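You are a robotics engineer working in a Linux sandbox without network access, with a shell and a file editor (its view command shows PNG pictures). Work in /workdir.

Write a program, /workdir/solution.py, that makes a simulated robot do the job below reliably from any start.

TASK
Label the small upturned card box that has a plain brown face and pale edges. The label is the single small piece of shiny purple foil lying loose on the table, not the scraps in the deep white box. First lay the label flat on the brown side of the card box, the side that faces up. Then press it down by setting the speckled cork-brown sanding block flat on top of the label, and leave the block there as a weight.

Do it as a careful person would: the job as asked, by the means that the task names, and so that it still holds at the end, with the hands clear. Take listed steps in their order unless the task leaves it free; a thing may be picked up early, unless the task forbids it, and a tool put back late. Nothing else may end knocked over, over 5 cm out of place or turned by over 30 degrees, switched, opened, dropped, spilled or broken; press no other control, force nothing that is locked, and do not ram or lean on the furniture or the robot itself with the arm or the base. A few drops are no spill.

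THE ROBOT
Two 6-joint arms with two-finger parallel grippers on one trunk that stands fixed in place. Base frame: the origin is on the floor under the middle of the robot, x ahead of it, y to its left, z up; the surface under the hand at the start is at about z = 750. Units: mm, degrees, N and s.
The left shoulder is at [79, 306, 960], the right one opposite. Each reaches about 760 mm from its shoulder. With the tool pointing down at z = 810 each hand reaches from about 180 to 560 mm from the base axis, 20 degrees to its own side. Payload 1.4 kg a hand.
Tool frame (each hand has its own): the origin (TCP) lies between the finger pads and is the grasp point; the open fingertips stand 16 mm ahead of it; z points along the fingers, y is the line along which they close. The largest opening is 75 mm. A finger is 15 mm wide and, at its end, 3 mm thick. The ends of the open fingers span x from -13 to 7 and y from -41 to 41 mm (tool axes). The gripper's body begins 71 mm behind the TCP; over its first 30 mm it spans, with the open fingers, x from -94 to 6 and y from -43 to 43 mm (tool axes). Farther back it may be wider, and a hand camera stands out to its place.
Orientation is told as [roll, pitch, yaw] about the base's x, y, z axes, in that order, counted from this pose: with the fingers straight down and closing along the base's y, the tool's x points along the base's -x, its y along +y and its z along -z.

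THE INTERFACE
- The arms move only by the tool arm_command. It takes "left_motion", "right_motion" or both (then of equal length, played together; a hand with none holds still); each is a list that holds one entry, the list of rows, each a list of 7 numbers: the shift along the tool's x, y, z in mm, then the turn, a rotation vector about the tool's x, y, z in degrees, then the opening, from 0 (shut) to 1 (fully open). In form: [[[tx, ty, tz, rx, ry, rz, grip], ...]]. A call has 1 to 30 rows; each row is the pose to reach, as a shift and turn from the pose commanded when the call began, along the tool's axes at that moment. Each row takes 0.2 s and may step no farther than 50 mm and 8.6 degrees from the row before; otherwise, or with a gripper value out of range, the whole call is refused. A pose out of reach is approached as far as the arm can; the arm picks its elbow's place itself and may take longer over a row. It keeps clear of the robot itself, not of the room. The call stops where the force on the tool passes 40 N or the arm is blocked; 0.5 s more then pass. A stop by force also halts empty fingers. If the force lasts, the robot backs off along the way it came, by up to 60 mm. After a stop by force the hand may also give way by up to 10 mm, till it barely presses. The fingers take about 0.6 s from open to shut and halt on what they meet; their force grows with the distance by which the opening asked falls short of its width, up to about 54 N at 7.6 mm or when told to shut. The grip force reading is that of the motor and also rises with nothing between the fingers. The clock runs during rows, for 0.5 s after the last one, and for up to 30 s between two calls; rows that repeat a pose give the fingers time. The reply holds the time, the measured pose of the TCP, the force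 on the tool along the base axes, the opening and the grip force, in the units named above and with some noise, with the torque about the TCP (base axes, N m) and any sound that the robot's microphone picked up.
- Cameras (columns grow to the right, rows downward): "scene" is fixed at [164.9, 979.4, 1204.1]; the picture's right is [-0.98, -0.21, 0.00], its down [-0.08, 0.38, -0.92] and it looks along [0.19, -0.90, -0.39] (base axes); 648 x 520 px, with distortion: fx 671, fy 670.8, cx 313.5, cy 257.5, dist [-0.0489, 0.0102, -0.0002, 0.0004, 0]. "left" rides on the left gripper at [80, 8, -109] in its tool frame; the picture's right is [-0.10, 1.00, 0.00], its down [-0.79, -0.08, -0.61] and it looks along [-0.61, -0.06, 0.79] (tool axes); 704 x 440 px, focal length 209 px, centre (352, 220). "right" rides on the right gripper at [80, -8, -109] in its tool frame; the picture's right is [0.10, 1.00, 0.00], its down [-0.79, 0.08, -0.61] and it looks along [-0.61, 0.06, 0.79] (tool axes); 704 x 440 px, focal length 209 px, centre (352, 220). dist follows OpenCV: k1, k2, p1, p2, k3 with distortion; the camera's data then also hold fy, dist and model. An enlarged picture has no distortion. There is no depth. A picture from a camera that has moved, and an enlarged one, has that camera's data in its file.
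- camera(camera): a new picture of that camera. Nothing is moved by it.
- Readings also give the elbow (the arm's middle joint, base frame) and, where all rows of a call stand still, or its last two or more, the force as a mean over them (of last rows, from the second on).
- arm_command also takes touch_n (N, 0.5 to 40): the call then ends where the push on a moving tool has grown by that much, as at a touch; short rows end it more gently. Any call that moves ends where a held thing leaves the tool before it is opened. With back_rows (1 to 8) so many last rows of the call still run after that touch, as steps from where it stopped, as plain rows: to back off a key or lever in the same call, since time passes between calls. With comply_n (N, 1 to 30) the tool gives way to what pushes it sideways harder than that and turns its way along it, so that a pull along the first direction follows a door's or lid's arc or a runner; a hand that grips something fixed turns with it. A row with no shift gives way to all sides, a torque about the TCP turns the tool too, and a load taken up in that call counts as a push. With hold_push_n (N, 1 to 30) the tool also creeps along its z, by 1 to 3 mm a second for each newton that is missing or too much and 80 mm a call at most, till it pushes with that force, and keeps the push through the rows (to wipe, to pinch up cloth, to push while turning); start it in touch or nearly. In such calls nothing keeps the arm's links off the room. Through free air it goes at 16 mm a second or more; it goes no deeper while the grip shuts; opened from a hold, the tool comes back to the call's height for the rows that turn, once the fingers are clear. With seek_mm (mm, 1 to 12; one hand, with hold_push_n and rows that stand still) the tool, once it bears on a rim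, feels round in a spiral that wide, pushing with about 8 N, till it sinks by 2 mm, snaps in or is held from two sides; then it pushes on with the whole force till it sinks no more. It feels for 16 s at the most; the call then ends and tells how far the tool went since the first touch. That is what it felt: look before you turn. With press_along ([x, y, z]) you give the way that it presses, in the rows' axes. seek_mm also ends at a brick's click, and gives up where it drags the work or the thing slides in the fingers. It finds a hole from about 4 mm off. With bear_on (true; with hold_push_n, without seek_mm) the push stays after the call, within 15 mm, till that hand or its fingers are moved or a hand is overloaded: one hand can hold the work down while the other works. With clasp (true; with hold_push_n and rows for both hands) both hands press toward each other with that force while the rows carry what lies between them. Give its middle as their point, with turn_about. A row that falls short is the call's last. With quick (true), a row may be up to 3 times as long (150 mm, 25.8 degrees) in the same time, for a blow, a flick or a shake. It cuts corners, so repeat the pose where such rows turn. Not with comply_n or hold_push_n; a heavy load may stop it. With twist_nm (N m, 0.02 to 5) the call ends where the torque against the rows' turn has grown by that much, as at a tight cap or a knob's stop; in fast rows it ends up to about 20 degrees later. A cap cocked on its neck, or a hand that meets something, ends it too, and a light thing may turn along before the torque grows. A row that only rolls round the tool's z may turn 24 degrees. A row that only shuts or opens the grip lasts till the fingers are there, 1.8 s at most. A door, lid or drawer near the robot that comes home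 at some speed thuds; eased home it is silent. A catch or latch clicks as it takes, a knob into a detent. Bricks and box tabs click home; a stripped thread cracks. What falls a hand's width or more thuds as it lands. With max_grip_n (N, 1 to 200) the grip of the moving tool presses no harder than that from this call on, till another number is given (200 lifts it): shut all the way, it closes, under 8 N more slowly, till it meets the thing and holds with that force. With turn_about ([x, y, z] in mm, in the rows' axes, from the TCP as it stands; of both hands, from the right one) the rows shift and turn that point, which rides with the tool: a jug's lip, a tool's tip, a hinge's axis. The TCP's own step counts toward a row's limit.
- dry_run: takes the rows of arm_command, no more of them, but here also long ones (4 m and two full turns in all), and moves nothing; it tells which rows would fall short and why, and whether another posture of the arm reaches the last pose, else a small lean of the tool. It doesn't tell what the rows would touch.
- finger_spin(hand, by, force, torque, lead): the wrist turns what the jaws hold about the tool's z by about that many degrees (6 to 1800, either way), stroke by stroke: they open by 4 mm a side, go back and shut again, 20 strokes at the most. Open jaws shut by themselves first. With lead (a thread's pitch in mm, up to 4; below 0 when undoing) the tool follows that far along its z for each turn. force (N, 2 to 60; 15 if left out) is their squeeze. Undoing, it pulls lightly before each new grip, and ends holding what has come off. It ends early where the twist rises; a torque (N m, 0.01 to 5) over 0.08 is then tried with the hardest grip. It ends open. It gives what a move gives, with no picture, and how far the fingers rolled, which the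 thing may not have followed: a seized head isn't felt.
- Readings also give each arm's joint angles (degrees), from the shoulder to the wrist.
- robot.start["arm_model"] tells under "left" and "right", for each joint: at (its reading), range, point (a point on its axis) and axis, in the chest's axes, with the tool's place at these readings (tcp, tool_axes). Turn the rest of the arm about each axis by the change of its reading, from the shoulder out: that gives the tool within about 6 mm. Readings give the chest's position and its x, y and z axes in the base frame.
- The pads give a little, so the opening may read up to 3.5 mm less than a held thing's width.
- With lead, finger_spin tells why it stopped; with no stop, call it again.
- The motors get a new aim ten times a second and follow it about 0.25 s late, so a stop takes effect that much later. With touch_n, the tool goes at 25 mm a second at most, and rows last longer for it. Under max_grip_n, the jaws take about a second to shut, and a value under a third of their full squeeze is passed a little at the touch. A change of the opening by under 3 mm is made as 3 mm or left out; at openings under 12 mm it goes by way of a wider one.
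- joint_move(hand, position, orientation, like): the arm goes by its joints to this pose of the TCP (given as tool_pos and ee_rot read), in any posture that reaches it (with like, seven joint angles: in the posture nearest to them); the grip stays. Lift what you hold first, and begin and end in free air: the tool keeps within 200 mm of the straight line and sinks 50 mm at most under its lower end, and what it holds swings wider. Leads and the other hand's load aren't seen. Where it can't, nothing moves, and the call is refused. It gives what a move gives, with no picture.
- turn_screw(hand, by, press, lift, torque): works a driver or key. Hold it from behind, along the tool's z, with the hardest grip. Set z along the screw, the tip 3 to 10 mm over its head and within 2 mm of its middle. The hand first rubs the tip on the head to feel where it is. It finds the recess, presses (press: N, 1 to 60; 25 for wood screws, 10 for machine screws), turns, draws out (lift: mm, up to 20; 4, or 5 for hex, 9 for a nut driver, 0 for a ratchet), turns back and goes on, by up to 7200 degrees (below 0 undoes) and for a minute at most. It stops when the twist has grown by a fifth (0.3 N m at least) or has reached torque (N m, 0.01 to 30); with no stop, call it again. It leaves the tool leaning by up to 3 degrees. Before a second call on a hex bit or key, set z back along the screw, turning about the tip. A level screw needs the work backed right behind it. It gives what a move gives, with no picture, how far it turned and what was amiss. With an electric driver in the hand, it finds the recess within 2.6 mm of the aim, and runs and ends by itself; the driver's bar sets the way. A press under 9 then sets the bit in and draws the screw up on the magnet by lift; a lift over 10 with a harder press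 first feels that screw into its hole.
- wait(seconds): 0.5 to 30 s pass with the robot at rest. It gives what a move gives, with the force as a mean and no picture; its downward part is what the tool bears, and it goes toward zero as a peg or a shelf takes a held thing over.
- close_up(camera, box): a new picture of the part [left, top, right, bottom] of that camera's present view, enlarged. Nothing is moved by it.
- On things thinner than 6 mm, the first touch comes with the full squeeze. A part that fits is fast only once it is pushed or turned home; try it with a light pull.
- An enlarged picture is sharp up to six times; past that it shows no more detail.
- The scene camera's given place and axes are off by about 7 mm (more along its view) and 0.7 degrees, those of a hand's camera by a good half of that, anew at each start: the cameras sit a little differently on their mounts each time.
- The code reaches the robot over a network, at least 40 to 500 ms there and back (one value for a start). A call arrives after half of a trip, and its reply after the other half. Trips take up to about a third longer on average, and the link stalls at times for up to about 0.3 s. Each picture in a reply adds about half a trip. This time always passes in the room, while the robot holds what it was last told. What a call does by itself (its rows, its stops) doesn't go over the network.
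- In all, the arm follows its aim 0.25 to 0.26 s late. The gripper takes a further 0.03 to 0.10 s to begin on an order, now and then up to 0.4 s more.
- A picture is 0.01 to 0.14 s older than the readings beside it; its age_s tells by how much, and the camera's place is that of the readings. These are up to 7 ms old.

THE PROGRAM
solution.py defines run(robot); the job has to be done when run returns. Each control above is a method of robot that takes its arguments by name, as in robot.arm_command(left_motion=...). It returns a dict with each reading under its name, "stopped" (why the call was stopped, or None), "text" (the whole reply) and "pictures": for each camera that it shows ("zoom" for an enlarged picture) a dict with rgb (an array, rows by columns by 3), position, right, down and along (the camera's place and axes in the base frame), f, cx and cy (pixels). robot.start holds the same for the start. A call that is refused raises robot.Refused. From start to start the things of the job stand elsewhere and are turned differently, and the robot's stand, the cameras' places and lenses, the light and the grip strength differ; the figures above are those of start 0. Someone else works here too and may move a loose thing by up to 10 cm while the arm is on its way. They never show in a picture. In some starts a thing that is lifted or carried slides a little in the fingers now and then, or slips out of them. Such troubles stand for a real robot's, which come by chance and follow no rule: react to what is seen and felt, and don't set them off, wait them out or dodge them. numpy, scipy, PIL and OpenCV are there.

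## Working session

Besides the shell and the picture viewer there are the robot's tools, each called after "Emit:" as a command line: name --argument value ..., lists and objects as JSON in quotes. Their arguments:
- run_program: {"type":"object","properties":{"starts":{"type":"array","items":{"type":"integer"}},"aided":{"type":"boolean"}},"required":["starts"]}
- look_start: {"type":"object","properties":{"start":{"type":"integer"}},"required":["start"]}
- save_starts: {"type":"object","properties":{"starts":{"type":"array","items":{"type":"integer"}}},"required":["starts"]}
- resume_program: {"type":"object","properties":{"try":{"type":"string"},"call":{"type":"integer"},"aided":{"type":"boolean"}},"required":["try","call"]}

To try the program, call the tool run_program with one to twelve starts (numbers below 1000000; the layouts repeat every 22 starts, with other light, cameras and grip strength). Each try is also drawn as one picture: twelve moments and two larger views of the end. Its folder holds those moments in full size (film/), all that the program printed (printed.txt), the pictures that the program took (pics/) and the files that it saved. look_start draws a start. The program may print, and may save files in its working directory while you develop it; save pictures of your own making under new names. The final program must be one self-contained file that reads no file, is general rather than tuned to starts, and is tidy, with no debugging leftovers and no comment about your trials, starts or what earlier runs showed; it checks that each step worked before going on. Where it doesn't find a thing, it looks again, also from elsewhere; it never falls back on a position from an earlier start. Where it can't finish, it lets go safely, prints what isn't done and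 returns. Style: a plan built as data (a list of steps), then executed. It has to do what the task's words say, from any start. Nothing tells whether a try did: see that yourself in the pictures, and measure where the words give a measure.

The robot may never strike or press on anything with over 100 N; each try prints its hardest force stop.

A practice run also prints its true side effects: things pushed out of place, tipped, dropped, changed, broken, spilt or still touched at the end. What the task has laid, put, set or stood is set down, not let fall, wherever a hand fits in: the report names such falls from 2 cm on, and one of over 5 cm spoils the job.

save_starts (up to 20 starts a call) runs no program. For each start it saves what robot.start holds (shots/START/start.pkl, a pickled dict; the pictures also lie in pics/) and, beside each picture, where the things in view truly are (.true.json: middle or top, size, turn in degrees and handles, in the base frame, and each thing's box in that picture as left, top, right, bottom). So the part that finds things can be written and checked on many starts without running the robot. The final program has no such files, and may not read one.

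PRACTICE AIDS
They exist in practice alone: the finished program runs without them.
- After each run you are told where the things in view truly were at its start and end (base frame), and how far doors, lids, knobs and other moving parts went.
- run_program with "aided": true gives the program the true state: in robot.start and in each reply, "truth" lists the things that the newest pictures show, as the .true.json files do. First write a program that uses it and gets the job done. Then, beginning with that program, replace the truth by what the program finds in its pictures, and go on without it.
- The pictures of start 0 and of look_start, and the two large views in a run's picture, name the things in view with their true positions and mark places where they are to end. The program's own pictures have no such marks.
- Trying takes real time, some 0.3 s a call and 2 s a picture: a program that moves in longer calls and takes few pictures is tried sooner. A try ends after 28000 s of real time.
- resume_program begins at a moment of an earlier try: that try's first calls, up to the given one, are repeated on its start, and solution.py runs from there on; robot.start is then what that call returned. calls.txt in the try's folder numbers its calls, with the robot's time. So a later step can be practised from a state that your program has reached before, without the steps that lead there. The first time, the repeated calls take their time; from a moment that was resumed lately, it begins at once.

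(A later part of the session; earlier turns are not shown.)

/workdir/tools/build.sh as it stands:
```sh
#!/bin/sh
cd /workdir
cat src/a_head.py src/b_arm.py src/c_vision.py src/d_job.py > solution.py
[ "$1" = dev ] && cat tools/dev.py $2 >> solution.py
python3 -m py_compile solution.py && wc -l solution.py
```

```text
truly, at the start (base frame, mm): offcut of foil middle [275.0, 5.0, 754.0], its own corners [[233.0, 11.0, 761.0], [256.0, -31.0, 754.0], [317.0, 0.0, 756.0], [292.0, 41.0, 760.0]], 100% lying open; upturned card box middle [261.0, 242.0, 784.0], turned -111.0 degrees; sanding block middle [366.0, -82.0, 765.0], turned 2.0 degrees; wooden pot middle [390.0, -12.0, 758.0], turned -50.0 degrees; wooden pot lid middle [507.0, -187.0, 782.0], turned -108.0 degrees; wooden pot middle [505.0, -209.0, 779.0], turned -115.0 degrees; wooden box middle [450.0, 55.0, 763.0], turned -86.0 degrees; swivel lid middle [447.0, 143.0, 780.0], turned to 128.7 degrees (shut 0.0, open 135.0); wooden pot middle [536.0, -200.0, 783.0], turned 123.0 degrees; wooden pot middle [535.0, -186.0, 762.0], turned 165.0 degrees; wooden pot middle [503.0, -277.0, 780.0], turned -95.0 degrees; wooden pot lid middle [534.0, -227.0, 774.0], turned -86.0 degrees; wooden pot middle [448.0, 78.0, 761.0], turned -80.0 degrees; tape roll middle [317.0, -376.0, 808.0], turned to 0.0 degrees (shut 0.0, open 360.0); free end of the tape middle [233.0, -378.0, 828.0], slid to 0.0 (shut 0.0, open 45.0); wooden pot lid middle [571.0, -189.0, 783.0], turned -85.0 degrees
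truly, at the end (base frame, mm): upturned card box middle [261.0, 242.0, 784.0], turned -111.0 degrees; sanding block middle [262.0, 240.0, 834.0], turned -24.0 degrees; free end of the tape middle [233.0, -378.0, 828.0], slid to 0.0 (shut 0.0, open 45.0); wooden box middle [269.0, 430.0, 846.0], turned 159.0 degrees; swivel lid middle [273.0, 446.0, 851.0], turned to -0.0 degrees (shut 0.0, open 135.0); tape roll middle [317.0, -376.0, 808.0], turned to 0.0 degrees (shut 0.0, open 360.0); wooden box middle [310.0, 477.0, 823.0], turned -70.0 degrees; red tape dispenser middle [305.0, -376.0, 798.0], turned -88.0 degrees; swivel lid middle [397.0, 456.0, 866.0], turned to -0.0 degrees (shut 0.0, open 135.0); wooden box middle [207.0, 478.0, 809.0], turned 169.0 degrees; wooden box middle [397.0, 456.0, 849.0], turned -157.0 degrees; swivel lid middle [240.0, 521.0, 827.0], turned to -0.0 degrees (shut 0.0, open 135.0); small patterned box middle [282.0, -447.0, 758.0], turned -92.0 degrees; swivel lid middle [375.0, 520.0, 865.0], turned to -0.0 degrees (shut 0.0, open 135.0); swivel lid middle [386.0, 490.0, 833.0], turned to -0.0 degrees (shut 0.0, open 135.0); wooden box middle [209.0, 512.0, 809.0], turned 173.0 degrees
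truly, parts that move: swivel lid turns from 0 (shut) to 135 (open) degrees: 128.7 at the start, 128.7 to 128.7 on the way, 128.7 at the end; tape roll turns from 0 (shut) to 360 (open) degrees: 0 at the start, 0 to 0 on the way, 0 at the end; free end of the tape slides from 0 (shut) to 45 (open) mm: 0 at the start, 0 to 0 on the way, 0 at the end; swivel lid turns from 0 (shut) to 135 (open) degrees: -0 at the start, -0 to -0 on the way, -0 at the end; swivel lid turns from 0 (shut) to 135 (open) degrees: 128.7 at the start, 128.7 to 128.7 on the way, 128.7 at the end; swivel lid turns from 0 (shut) to 135 (open) degrees: -0 at the start, -0 to -0 on the way, -0 at the end; swivel lid turns from 0 (shut) to 135 (open) degrees: -0 at the start, -0 to -0 on the way, -0 at the end; swivel lid turns from 0 (shut) to 135 (open) degrees: 0 at the start, 0 to 0 on the way, 0 at the end
Done: the label lies on the box, under the sanding block.

start 1018: the program ran to its end; ended at 233 s after 129 calls; force stops 0; side effects: none; picture: runs/072_start1018/film.png
truly, at the start (base frame, mm): offcut of foil middle [375.0, 55.0, 754.0], its own corners [[333.0, 61.0, 761.0], [356.0, 19.0, 754.0], [417.0, 50.0, 756.0], [392.0, 91.0, 760.0]], 100% lying open; upturned card box middle [331.0, 193.0, 784.0], turned -100.0 degrees; sanding block middle [356.0, -131.0, 765.0], turned -11.0 degrees; swivel lid middle [547.0, 193.0, 780.0], turned to 128.7 degrees (shut 0.0, open 135.0); wooden pot middle [490.0, 38.0, 758.0], turned -50.0 degrees; wooden pot middle [548.0, 128.0, 761.0], turned -80.0 degrees; wooden box middle [550.0, 105.0, 763.0], turned -86.0 degrees; wooden box middle [369.0, 480.0, 846.0], turned 159.0 degrees; free end of the tape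 middle [333.0, -328.0, 828.0], slid to 0.0 (shut 0.0, open 45.0); swivel lid middle [373.0, 496.0, 851.0], turned to -0.0 degrees (shut 0.0, open 135.0); tape roll middle [417.0, -326.0, 808.0], turned to 0.0 degrees (shut 0.0, open 360.0); swivel lid middle [497.0, 506.0, 866.0], turned to -0.0 degrees (shut 0.0, open 135.0); wooden box middle [497.0, 506.0, 849.0], turned -157.0 degrees; red tape dispenser middle [405.0, -326.0, 798.0], turned -89.0 degrees; wooden box middle [410.0, 527.0, 823.0], turned -70.0 degrees; wrapped parcel middle [735.0, 177.0, 834.0], turned -89.0 degrees
truly, at the end (base frame, mm): upturned card box middle [331.0, 193.0, 784.0], turned -100.0 degrees; sanding block middle [324.0, 191.0, 834.0], turned 4.0 degrees; free end of the tape middle [333.0, -328.0, 828.0], slid to 0.0 (shut 0.0, open 45.0); wooden box middle [369.0, 480.0, 846.0], turned 159.0 degrees; swivel lid middle [373.0, 496.0, 851.0], turned to -0.0 degrees (shut 0.0, open 135.0); tape roll middle [417.0, -326.0, 808.0], turned to 0.0 degrees (shut 0.0, open 360.0); small patterned box middle [382.0, -397.0, 758.0], turned -92.0 degrees; red tape dispenser middle [405.0, -326.0, 798.0], turned -89.0 degrees; red gift box lid middle [386.0, -516.0, 783.0], turned -93.0 degrees; wooden box middle [410.0, 527.0, 823.0], turned -70.0 degrees; swivel lid middle [340.0, 571.0, 827.0], turned to -0.0 degrees (shut 0.0, open 135.0); wooden box middle [356.0, 573.0, 827.0], turned -82.0 degrees; swivel lid middle [497.0, 506.0, 866.0], turned to -0.0 degrees (shut 0.0, open 135.0); wooden box middle [497.0, 506.0, 849.0], turned -157.0 degrees; swivel lid middle [486.0, 540.0, 833.0], turned to -0.0 degrees (shut 0.0, open 135.0); swivel lid middle [475.0, 570.0, 865.0],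 turned to -0.0 degrees (shut 0.0, open 135.0)
truly, parts that move: swivel lid turns from 0 (shut) to 135 (open) degrees: 128.7 at the start, 128.7 to 128.7 on the way, 128.7 at the end; free end of the tape slides from 0 (shut) to 45 (open) mm: 0 at the start, 0 to 0 on the way, 0 at the end; swivel lid turns from 0 (shut) to 135 (open) degrees: -0 at the start, -0 to -0 on the way, -0 at the end; tape roll turns from 0 (shut) to 360 (open) degrees: 0 at the start, 0 to 0 on the way, 0 at the end; swivel lid turns from 0 (shut) to 135 (open) degrees: -0 at the start, -0 to -0 on the way, -0 at the end; swivel lid turns from 0 (shut) to 135 (open) degrees: 128.7 at the start, -0 to 128.7 on the way, 128.7 at the end; swivel lid turns from 0 (shut) to 135 (open) degrees: 0 at the start, 0 to 0 on the way, 0 at the end; swivel lid turns from 0 (shut) to 135 (open) degrees: 0 at the start, 0 to 0 on the way, 0 at the end
bring the block within reach: the sanding block has gone from under the hand
Done: the label lies on the box, under the sanding block.

start 1019: the program ran to its end; ended at 115 s after 74 calls; force stops 0; side effects: none; picture: runs/072_start1019/film.png
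truly, at the start (base frame, mm): offcut of foil middle [325.0, 205.0, 754.0], its own corners [[283.0, 211.0, 761.0], [306.0, 169.0, 754.0], [367.0, 200.0, 756.0], [342.0, 241.0, 760.0]], 100% lying open; upturned card box middle [301.0, 296.0, 784.0], turned -75.0 degrees; sanding block middle [433.0, 61.0, 765.0], turned -20.0 degrees; free end of the tape middle [283.0, -178.0, 828.0], slid to 0.0 (shut 0.0, open 45.0); tape roll middle [367.0, -176.0, 808.0], turned to 0.0 degrees (shut 0.0, open 360.0); red tape dispenser middle [355.0, -176.0, 798.0], turned -89.0 degrees; wooden box middle [319.0, 630.0, 846.0], turned 159.0 degrees; swivel lid middle [323.0, 646.0, 851.0], turned to -0.0 degrees (shut 0.0, open 135.0); wooden pot middle [440.0, 188.0, 758.0], turned -50.0 degrees; swivel lid middle [447.0, 656.0, 866.0], turned to -0.0 degrees (shut 0.0, open 135.0); swivel lid middle [256.0, 662.0, 810.0], turned to -0.0 degrees (shut 0.0, open 135.0); wooden box middle [447.0, 656.0, 849.0], turned -157.0 degrees; wooden box middle [360.0, 677.0, 823.0], turned -70.0 degrees; small patterned box middle [332.0, -247.0, 758.0], turned -92.0 degrees; wooden pot lid middle [557.0, 12.0, 782.0], turned -108.0 degrees; wooden pot middle [555.0, -9.0, 779.0], turned -115.0 degrees
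truly, at the end (base frame, mm): upturned card box middle [301.0, 296.0, 784.0], turned -75.0 degrees; sanding block middle [301.0, 299.0, 834.0], turned 26.0 degrees; red gift box lid middle [336.0, -366.0, 783.0], turned -93.0 degrees; free end of the tape middle [283.0, -178.0, 828.0], slid to 0.0 (shut 0.0, open 45.0); small patterned box middle [332.0, -247.0, 758.0], turned -92.0 degrees; tape roll middle [367.0, -176.0, 808.0], turned to 0.0 degrees (shut 0.0, open 360.0); lattice lid middle [365.0, -568.0, 784.0], turned to -0.0 degrees (shut 0.0, open 100.0); red tape dispenser middle [355.0, -176.0, 798.0], turned -89.0 degrees; swivel lid middle [498.0, 343.0, 780.0], turned to 128.7 degrees (shut 0.0, open 135.0); lattice incense box middle [365.0, -568.0, 765.0], turned -5.0 degrees; wooden pot middle [440.0, 188.0, 758.0], turned -50.0 degrees; wooden box middle [319.0, 630.0, 846.0], turned 159.0 degrees; wooden pot middle [498.0, 278.0, 761.0], turned -80.0 degrees; wooden box middle [500.0, 255.0, 763.0], turned -86.0 degrees; swivel lid middle [323.0, 646.0, 851.0], turned to -0.0 degrees (shut 0.0, open 135.0); ribbon reel middle [538.0, -361.0, 774.0], turned -70.0 degrees
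truly, parts that move: free end of the tape slides from 0 (shut) to 45 (open) mm: 0 at the start, 0 to 0 on the way, 0 at the end; tape roll turns from 0 (shut) to 360 (open) degrees: 0 at the start, 0 to 0 on the way, 0 at the end; swivel lid turns from 0 (shut) to 135 (open) degrees: -0 at the start, -0 to -0 on the way, -0 at the end; swivel lid turns from 0 (shut) to 135 (open) degrees: -0 at the start, -0 to -0 on the way, -0 at the end; swivel lid turns from 0 (shut) to 135 (open) degrees: -0 at the start, -0 to -0 on the way, -0 at the end; swivel lid turns from 0 (shut) to 135 (open) degrees: -0 at the start, -0 to 128.7 on the way, 128.7 at the end; lattice lid turns from 0 (shut) to 100 (open) degrees: -0 at the start, -0 to -0 on the way, -0 at the end; swivel lid turns from 0 (shut) to 135 (open) degrees: 128.7 at the start, 128.7 to 128.7 on the way, 128.7 at the end
Done: the label lies on the box, under the sanding block.

start 1020: the program ran to its end; ended at 208 s after 124 calls; force stops 0; side effects: none; picture: runs/072_start1020/film.png
truly, at the start (base frame, mm): offcut of foil middle [425.0, 205.0, 754.0], its own corners [[383.0, 211.0, 761.0], [406.0, 169.0, 754.0], [467.0, 200.0, 756.0], [442.0, 241.0, 760.0]], 100% lying open; upturned card box middle [437.0, 332.0, 784.0], turned -3.0 degrees; sanding block middle [432.0, 104.0, 765.0], turned 85.0 degrees; free end of the tape middle [383.0, -178.0, 828.0], slid to 0.0 (shut 0.0, open 45.0); tape roll middle [467.0, -176.0, 808.0], turned to 0.0 degrees (shut 0.0, open 360.0); red tape dispenser middle [455.0, -176.0, 798.0], turned -89.0 degrees; small patterned box middle [432.0, -247.0, 758.0], turned -92.0 degrees; wooden pot middle [540.0, 188.0, 758.0],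 turned -50.0 degrees; swivel lid middle [598.0, 343.0, 780.0], turned to 128.7 degrees (shut 0.0, open 135.0); wooden box middle [419.0, 630.0, 846.0], turned 159.0 degrees; wooden pot middle [598.0, 278.0, 761.0], turned -80.0 degrees; swivel lid middle [423.0, 646.0, 851.0], turned to -0.0 degrees (shut 0.0, open 135.0); wooden box middle [600.0, 255.0, 763.0], turned -86.0 degrees; swivel lid middle [356.0, 662.0, 810.0], turned to -0.0 degrees (shut 0.0, open 135.0); ball of spoilt foil middle [599.0, -256.0, 910.0], turned 98.0 degrees; wooden box middle [357.0, 678.0, 809.0], turned 169.0 degrees
truly, at the end (base frame, mm): upturned card box middle [437.0, 332.0, 784.0], turned -3.0 degrees; sanding block middle [427.0, 327.0, 834.0], turned 94.0 degrees; red gift box lid middle [436.0, -366.0, 783.0], turned -93.0 degrees; free end of the tape middle [383.0, -178.0, 828.0], slid to 0.0 (shut 0.0, open 45.0); small patterned box middle [432.0, -247.0, 758.0], turned -92.0 degrees; tape roll middle [467.0, -176.0, 808.0], turned to 0.0 degrees (shut 0.0, open 360.0); lattice lid middle [465.0, -569.0, 784.0], turned to -0.0 degrees (shut 0.0, open 100.0); red tape dispenser middle [455.0, -176.0, 798.0], turned -89.0 degrees; lattice incense box middle [465.0, -568.0, 765.0], turned -5.0 degrees; offcut of foil middle [611.0, -316.0, 933.0], its own corners [[572.0, -277.0, 920.0], [599.0, -371.0, 932.0], [652.0, -355.0, 946.0], [626.0, -263.0, 927.0]], 100% lying open; wooden pot middle [540.0, 188.0, 758.0], turned -50.0 degrees; swivel lid middle [598.0, 343.0, 780.0], turned to 128.7 degrees (shut 0.0, open 135.0); ball of spoilt foil middle [649.0, -352.0, 910.0], turned -27.0 degrees; offcut of foil middle [653.0, -385.0, 932.0], its own corners [[603.0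, -369.0, 933.0], [619.0, -421.0, 938.0], [703.0, -399.0, 938.0], [687.0, -348.0, 932.0]], 100% lying open; wooden pot middle [598.0, 278.0, 761.0], turned -80.0 degrees; wooden box middle [600.0, 255.0, 763.0], turned -86.0 degrees
truly, parts that move: free end of the tape slides from 0 (shut) to 45 (open) mm: 0 at the start, 0 to 0 on the way, 0 at the end; tape roll turns from 0 (shut) to 360 (open) degrees: 0 at the start, 0 to 0 on the way, 0 at the end; swivel lid turns from 0 (shut) to 135 (open) degrees: 128.7 at the start, 128.7 to 128.7 on the way, 128.7 at the end; swivel lid turns from 0 (shut) to 135 (open) degrees: -0 at the start, -0 to -0 on the way, -0 at the end; swivel lid turns from 0 (shut) to 135 (open) degrees: -0 at the start, -0 to -0 on the way, -0 at the end; lattice lid turns from 0 (shut) to 100 (open) degrees: -0 at the start, -0 to -0 on the way, -0 at the end; swivel lid turns from 0 (shut) to 135 (open) degrees: 128.7 at the start, 128.7 to 128.7 on the way, 128.7 at the end; swivel lid turns from 0 (shut) to 135 (open) degrees: -0 at the start, -0 to -0 on the way, -0 at the end
pick up the block: the left arm was stopped: stopped in row 8 (left hand): the held thing left the tool; the commanded pose is now the measured one
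recover: the sanding block is not in the hand
Done: the label lies on the box, under the sanding block.

start 1021: the program ran to its end; ended at 133 s after 74 calls; force stops 0; side effects: none; picture: runs/072_start1021/film.png
truly, at the start (base frame, mm): offcut of foil middle [325.0, 205.0, 754.0], its own corners [[283.0, 211.0, 761.0], [306.0, 169.0, 754.0], [367.0, 200.0, 756.0], [342.0, 241.0, 760.0]], 100% lying open; upturned card box middle [356.0, 365.0, 784.0], turned 0.0 degrees; sanding block middle [440.0, 97.0, 765.0], turned 10.0 degrees; free end of the tape middle [283.0, -178.0, 828.0], slid to 0.0 (shut 0.0, open 45.0); tape roll middle [367.0, -176.0, 808.0], turned to 0.0 degrees (shut 0.0, open 360.0); red tape dispenser middle [355.0, -176.0, 798.0], turned -89.0 degrees; wooden pot middle [440.0, 188.0, 758.0], turned -50.0 degrees; small patterned box middle [332.0, -247.0, 758.0], turned -92.0 degrees; swivel lid middle [498.0, 343.0, 780.0], turned to 128.7 degrees (shut 0.0, open 135.0); wooden pot middle [498.0, 278.0, 761.0], turned -80.0 degrees; wooden box middle [500.0, 255.0, 763.0], turned -86.0 degrees; wooden pot middle [586.0, 0.0, 783.0], turned 123.0 degrees; ball of spoilt foil middle [499.0, -256.0, 910.0], turned 98.0 degrees; wooden pot lid middle [549.0, -147.0, 785.0], turned -105.0 degrees; wooden pot lid middle [584.0, -27.0, 774.0], turned -86.0 degrees; wooden box middle [319.0, 630.0, 846.0], turned 159.0 degrees
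truly, at the end (base frame, mm): upturned card box middle [356.0, 365.0, 784.0], turned 0.0 degrees; sanding block middle [349.0, 365.0, 834.0], turned -83.0 degrees; red gift box lid middle [336.0, -366.0, 783.0], turned -93.0 degrees; free end of the tape middle [283.0, -178.0, 828.0], slid to 0.0 (shut 0.0, open 45.0); small patterned box middle [332.0, -247.0, 758.0], turned -92.0 degrees; offcut of foil middle [511.0, -316.0, 933.0], its own corners [[472.0, -277.0, 920.0], [499.0, -371.0, 932.0], [552.0, -355.0, 946.0], [526.0, -263.0, 927.0]], 100% lying open; lattice lid middle [365.0, -568.0, 784.0], turned to -0.0 degrees (shut 0.0, open 100.0); tape roll middle [367.0, -176.0, 808.0], turned to 0.0 degrees (shut 0.0, open 360.0); lattice incense box middle [365.0, -568.0, 765.0], turned -5.0 degrees; red tape dispenser middle [355.0, -176.0, 798.0], turned -89.0 degrees; swivel lid middle [498.0, 343.0, 780.0], turned to 128.7 degrees (shut 0.0, open 135.0); ball of spoilt foil middle [549.0, -352.0, 910.0], turned -27.0 degrees; offcut of foil middle [553.0, -385.0, 932.0], its own corners [[503.0, -369.0, 933.0], [519.0, -421.0, 938.0], [603.0, -399.0, 938.0], [587.0, -348.0, 932.0]], 100% lying open; wooden pot middle [440.0, 188.0, 758.0], turned -50.0 degrees; wooden pot middle [498.0, 278.0, 761.0], turned -80.0 degrees; wooden box middle [500.0, 255.0, 763.0], turned -86.0 degrees
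truly, parts that move: free end of the tape slides from 0 (shut) to 45 (open) mm: 0 at the start, 0 to 0 on the way, 0 at the end; tape roll turns from 0 (shut) to 360 (open) degrees: 0 at the start, 0 to 0 on the way, 0 at the end; swivel lid turns from 0 (shut) to 135 (open) degrees: 128.7 at the start, 128.7 to 128.7 on the way, 128.7 at the end; lattice lid turns from 0 (shut) to 100 (open) degrees: -0 at the start, -0 to -0 on the way, -0 at the end
Done: the label lies on the box, under the sanding block.
```

View /workdir/runs/071_start1010/film.png

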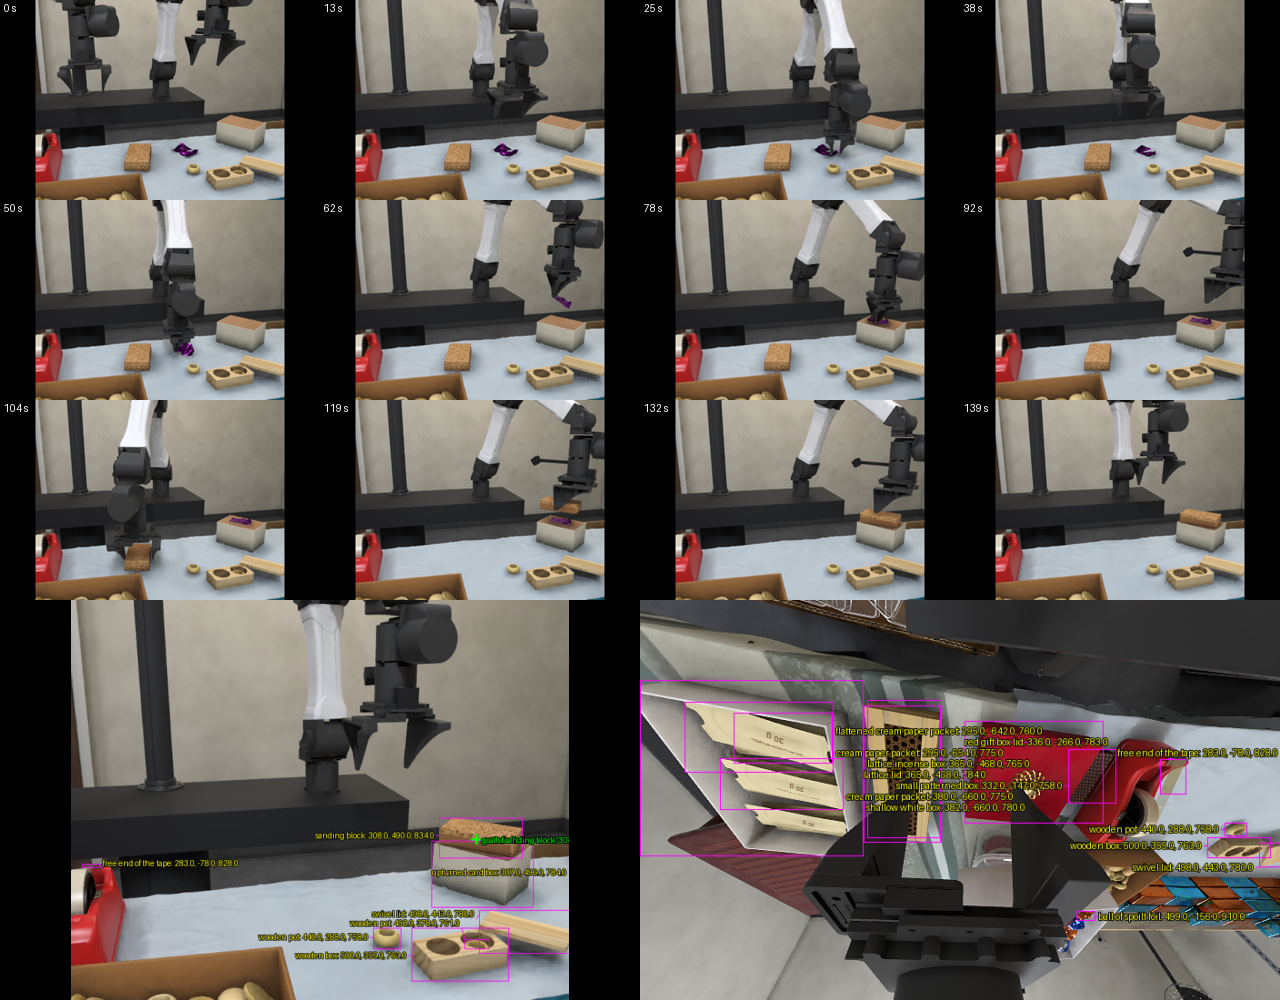

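```bash
cd /workdir && python3 tools/lastlabel.py runs/072_start* && cmp solution.py runs/072_start1020/solution.py && echo same
```

```text
same
```

View /workdir/view/a.png

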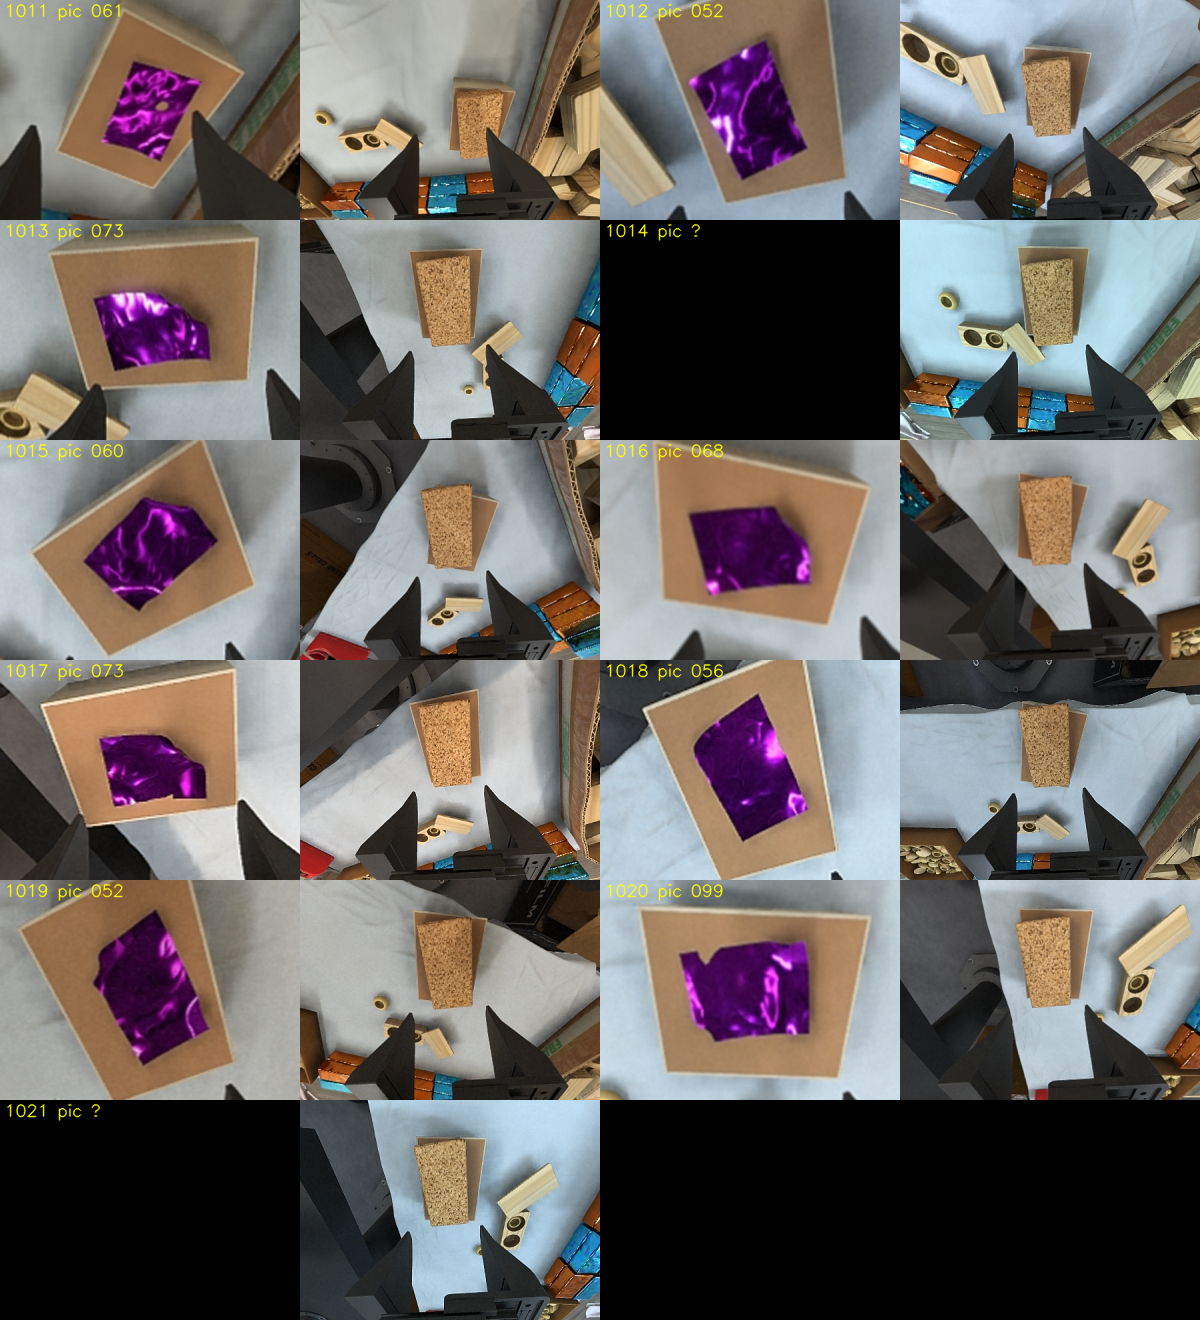

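View /workdir/runs/072_start1020/film.png

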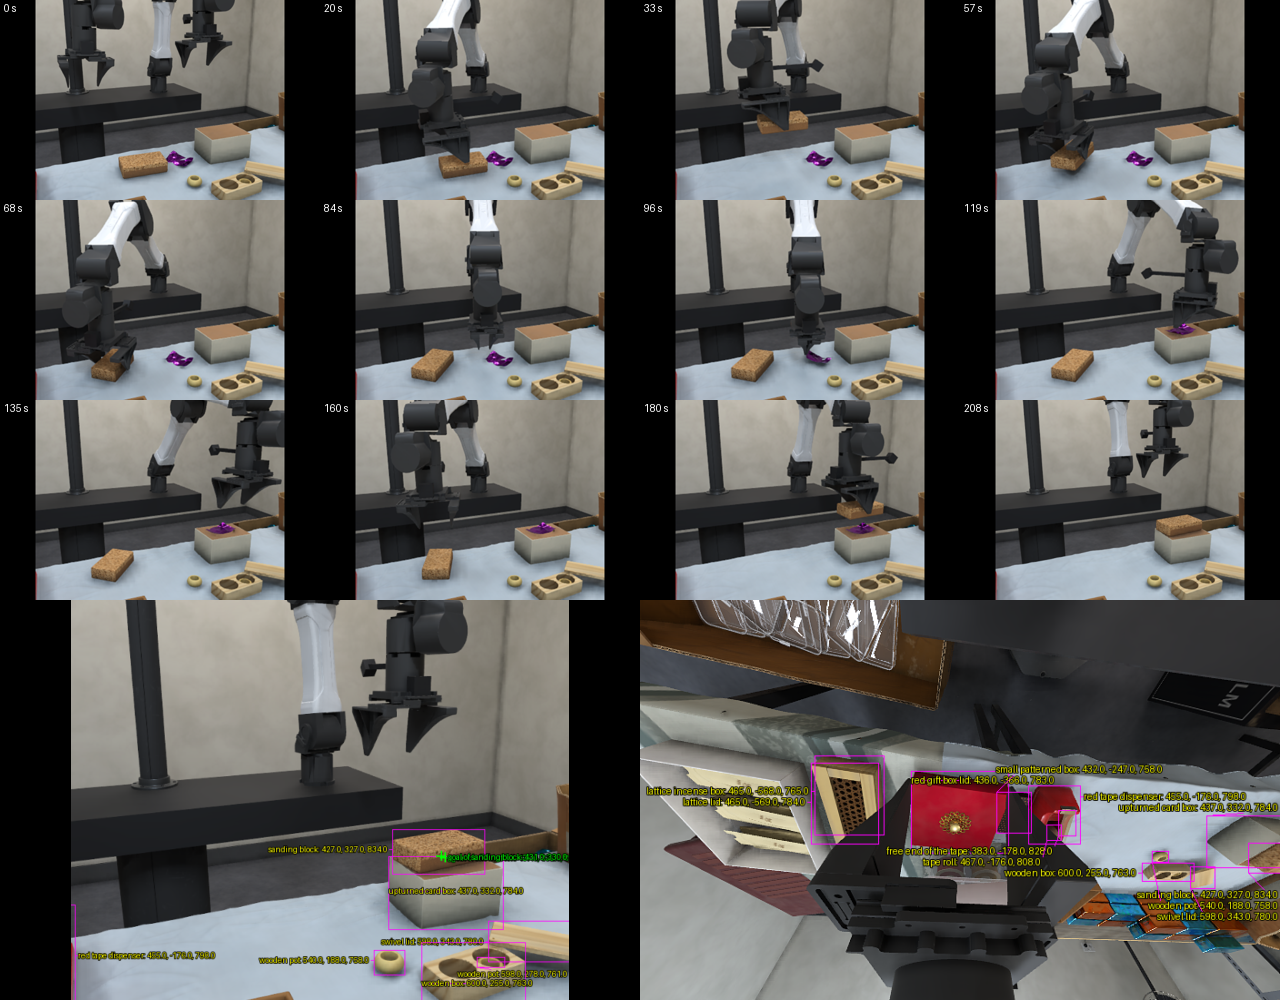

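```bash
cd /workdir && cat > tools/side.py <<'E'
# side.py runs/X* : from the scene camera, the label on the box just before the block, and the end
import sys,glob,cv2,numpy as np
def purple(im):
    f=cv2.GaussianBlur(im.astype(np.float32),(0,0),0.6)+2; b,g,r=np.log(f).transpose(2,0,1)
    return (r-g>0.25)&(b-g>0.3)&(f.max(2)>25)
tiles=[]
for d in sys.argv[1:]:
    fs=sorted(glob.glob(d+'/film/*.png')); best=None
    for f in fs[:-1]:
        im=cv2.imread(f); p=purple(im)
        n,l,st,c=cv2.connectedComponentsWithStats(cv2.dilate(p.astype(np.uint8),np.ones((5,5),np.uint8)))
        if n<2: continue
        k=1+st[1:,4].argmax()
        if st[k,4]>250: best=(f,im,c[k])
    f,im,(cx,cy)=best
    cut=lambda im: cv2.resize(cv2.getRectSubPix(im,(140,105),(float(cx),float(cy))),(280,210),interpolation=cv2.INTER_CUBIC)
    t=np.hstack([cut(im),cut(cv2.imread(fs[-1]))]); cv2.putText(t,d.split('start')[-1]+' '+f.split('_')[-1][:-4],(4,16),0,0.55,(0,255,255),1,cv2.LINE_AA); tiles.append(t)
while len(tiles)%2: tiles.append(tiles[0]*0)
cv2.imwrite('/workdir/view/side.png',np.vstack([np.hstack(tiles[i:i+2]) for i in range(0,len(tiles),2)]))
E
python3 tools/side.py runs/072_start*
```

```text
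(no output)
```

View /workdir/view/side.png

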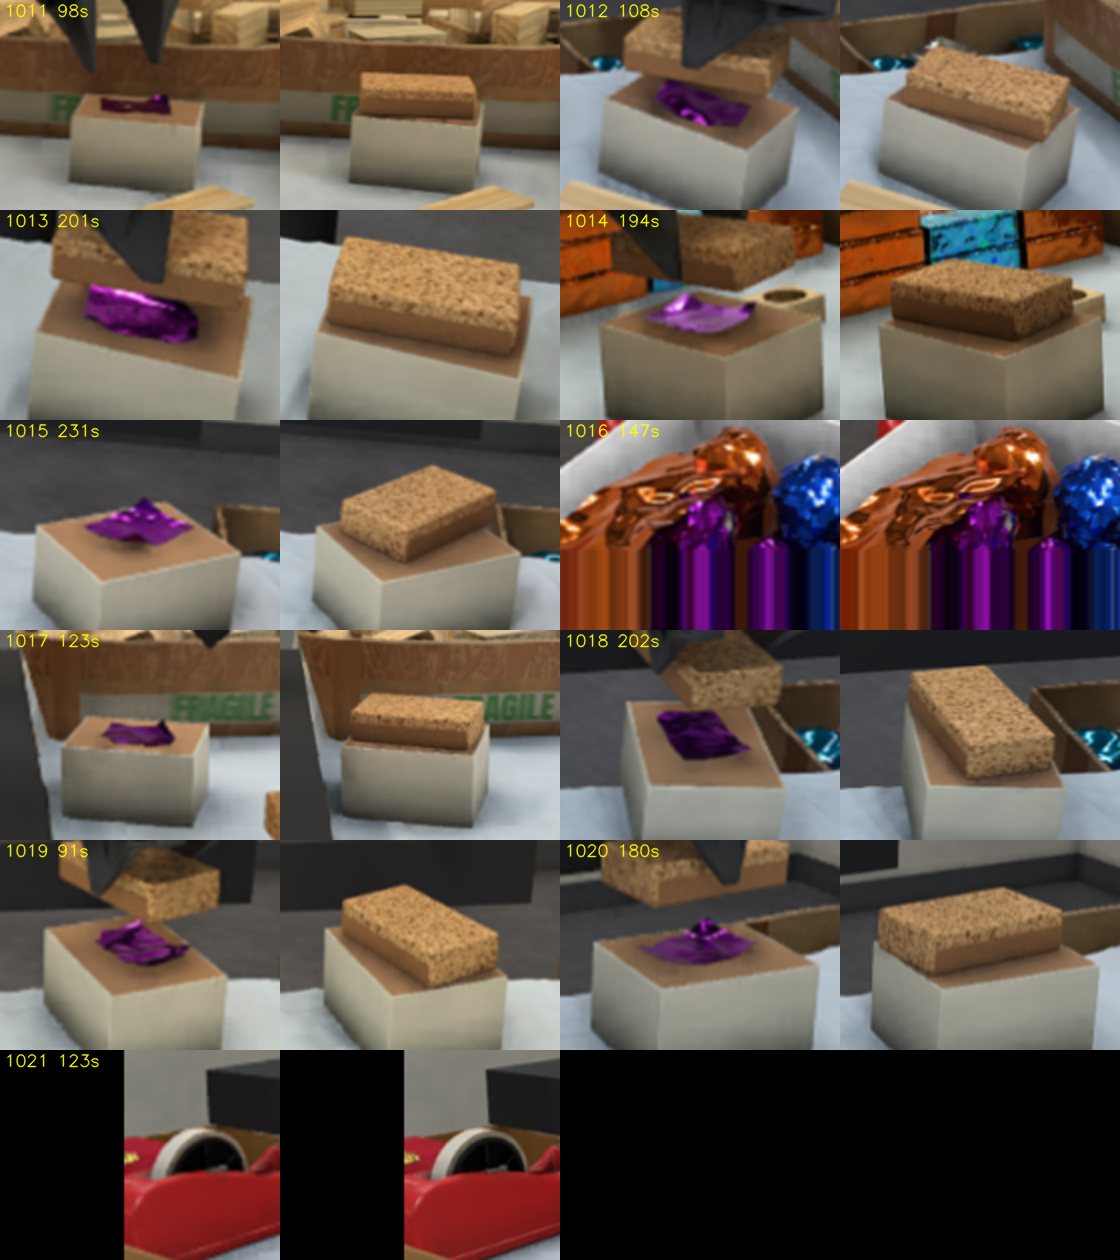

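View /workdir/runs/072_start1021/film.png

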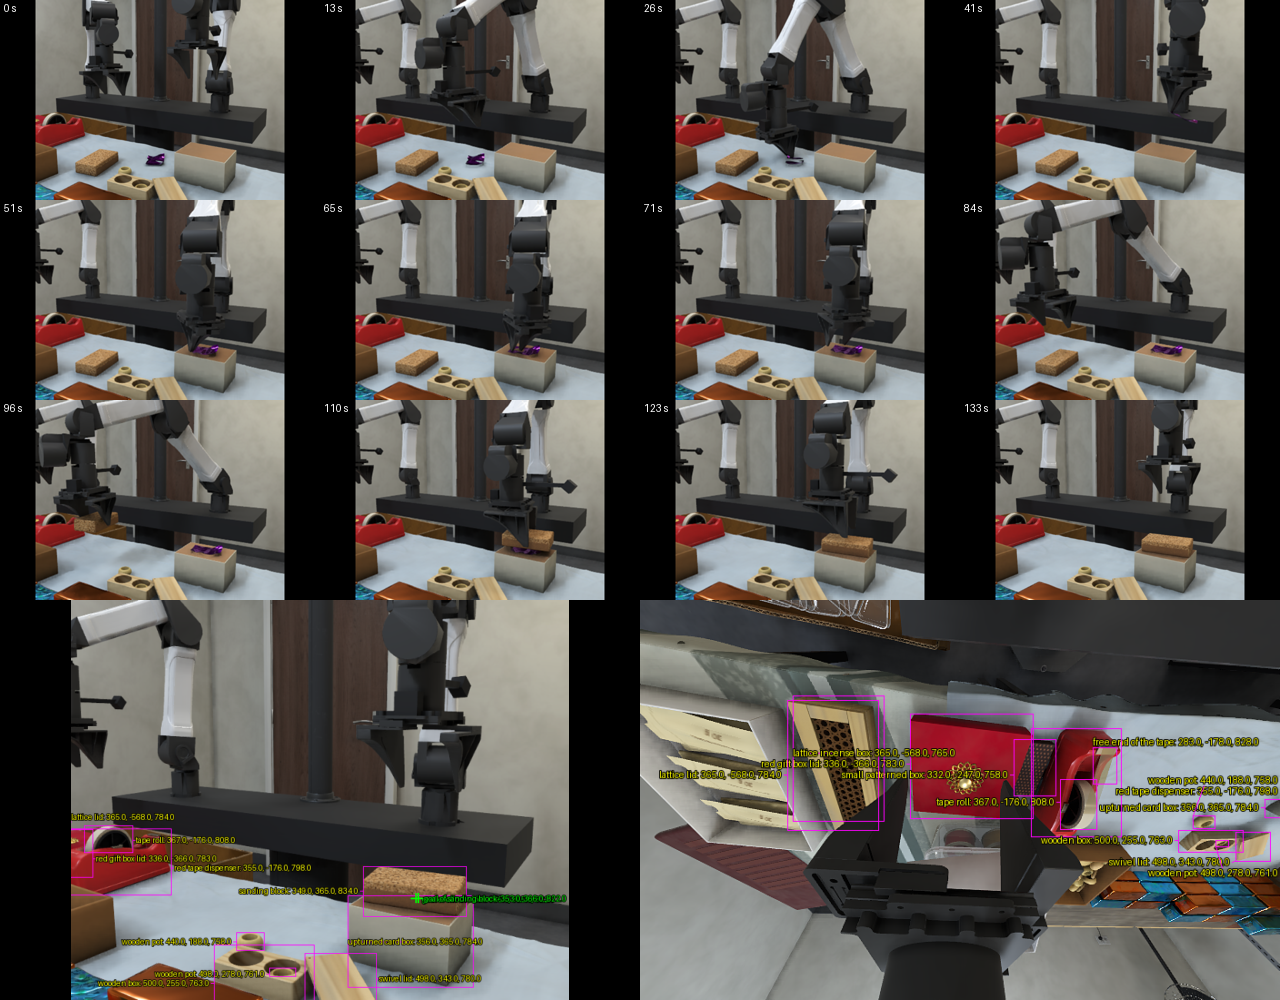

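```bash
cd /workdir && python3 - <<'E'
import glob,cv2,numpy as np
def row(d,idx):
    fs=sorted(glob.glob(d+'/pics/*_left.png')); print([f.split('/')[-1][:3] for f in fs])
    ts=[]
    for f in fs[idx]:
        t=cv2.resize(cv2.imread(f)[0:330,127:577],(300,220),interpolation=cv2.INTER_AREA); cv2.putText(t,d[-4:]+' '+f.split('/')[-1][:3],(4,16),0,0.55,(0,255,255),1,cv2.LINE_AA); ts.append(t)
    return ts
ts=row('runs/072_start1021',slice(-8,None))+row('runs/072_start1020',slice(-12,None))
cv2.imwrite('view/b.png',np.vstack([np.hstack(ts[i:i+4]) for i in range(0,len(ts),4)]))
E
cat runs/072_start1020/printed.txt
```

```text
['000', '005', '008', '011', '025', '028', '030', '053', '055', '059', '066', '069', '072', '091']
['000', '005', '008', '012', '015', '022', '025', '027', '030', '034', '053', '056', '059', '073', '076', '078', '099', '101', '105', '111', '114', '118', '124', '126', '130', '149']
pick up the block: the left arm was stopped: stopped in row 8 (left hand): the held thing left the tool; the commanded pose is now the measured one
recover: the sanding block is not in the hand
Done: the label lies on the box, under the sanding block.
```

View /workdir/view/b.png

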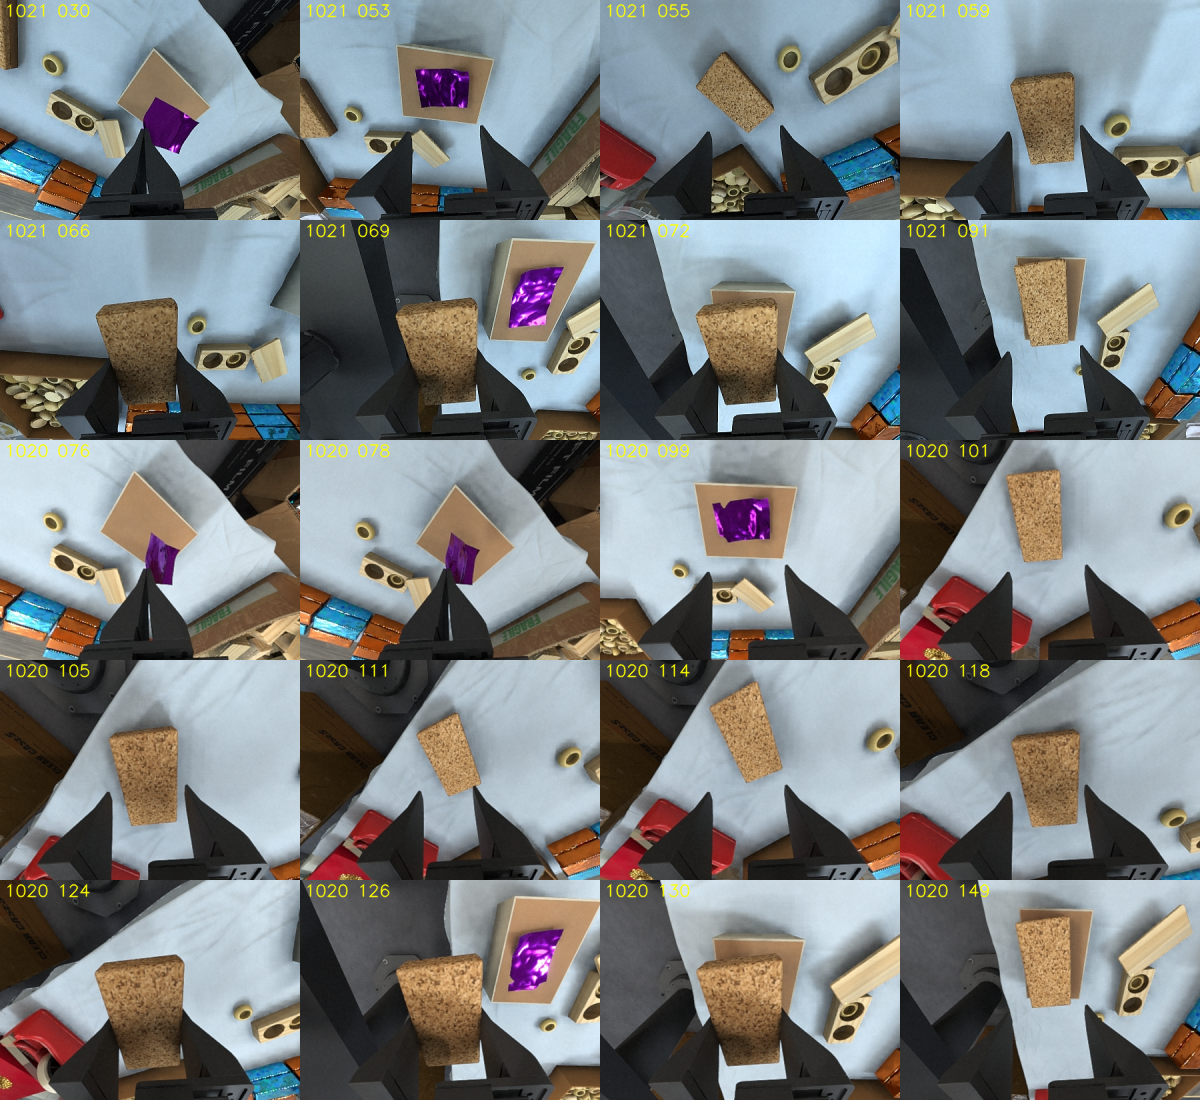

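```bash
cd /workdir && python3 - <<'E'
import glob,cv2,numpy as np
rows=[]
for d in ['runs/071_start1001','runs/071_start1005','runs/072_start1011','runs/072_start1013']:
    ts=[]
    for f in sorted(glob.glob(d+'/film/*.png'))[:5]:
        im=cv2.imread(f); t=cv2.resize(im,(280,225),interpolation=cv2.INTER_AREA); cv2.putText(t,d[-4:]+' '+f.split('_')[-1][:-4],(4,16),0,0.55,(0,255,255),1,cv2.LINE_AA); ts.append(t)
    rows.append(np.hstack(ts))
cv2.imwrite('view/c.png',np.vstack(rows))
E
grep -h -c "gone from under" runs/07[12]_start*/printed.txt | paste -sd' '; sh tools/build.sh && cmp solution.py runs/072_start1021/solution.py && echo "solution.py is the tested file"; grep -nE "open\(|np\.load|imread|truth|pickle" solution.py
```

```text
0 0 1 1 1 0 0 0 1 0 0 0 0 0 0 1 1 0 1 0 0 0
1388 solution.py
solution.py is the tested file
```

View /workdir/view/c.png

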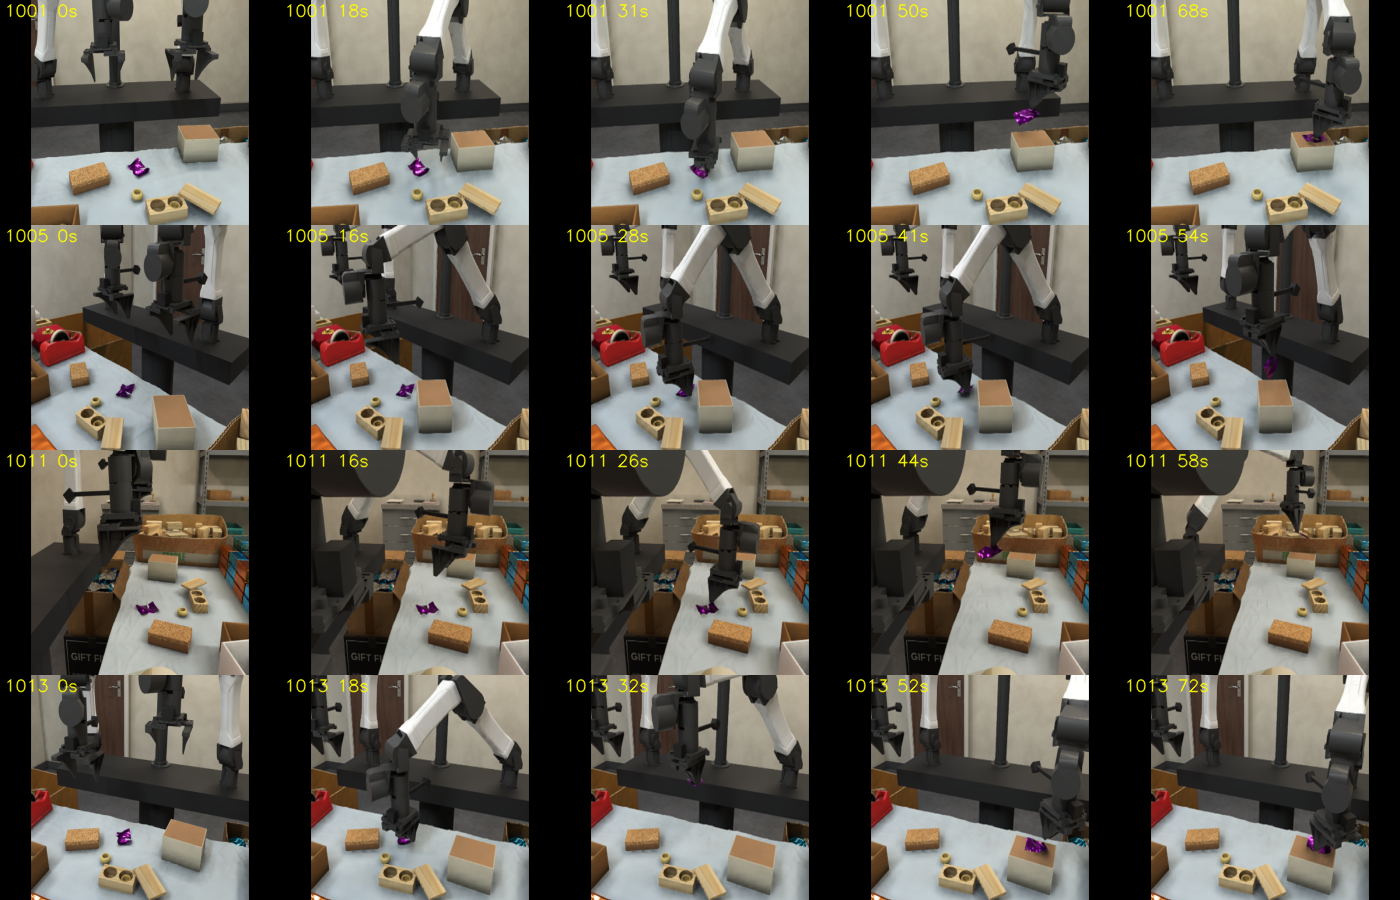

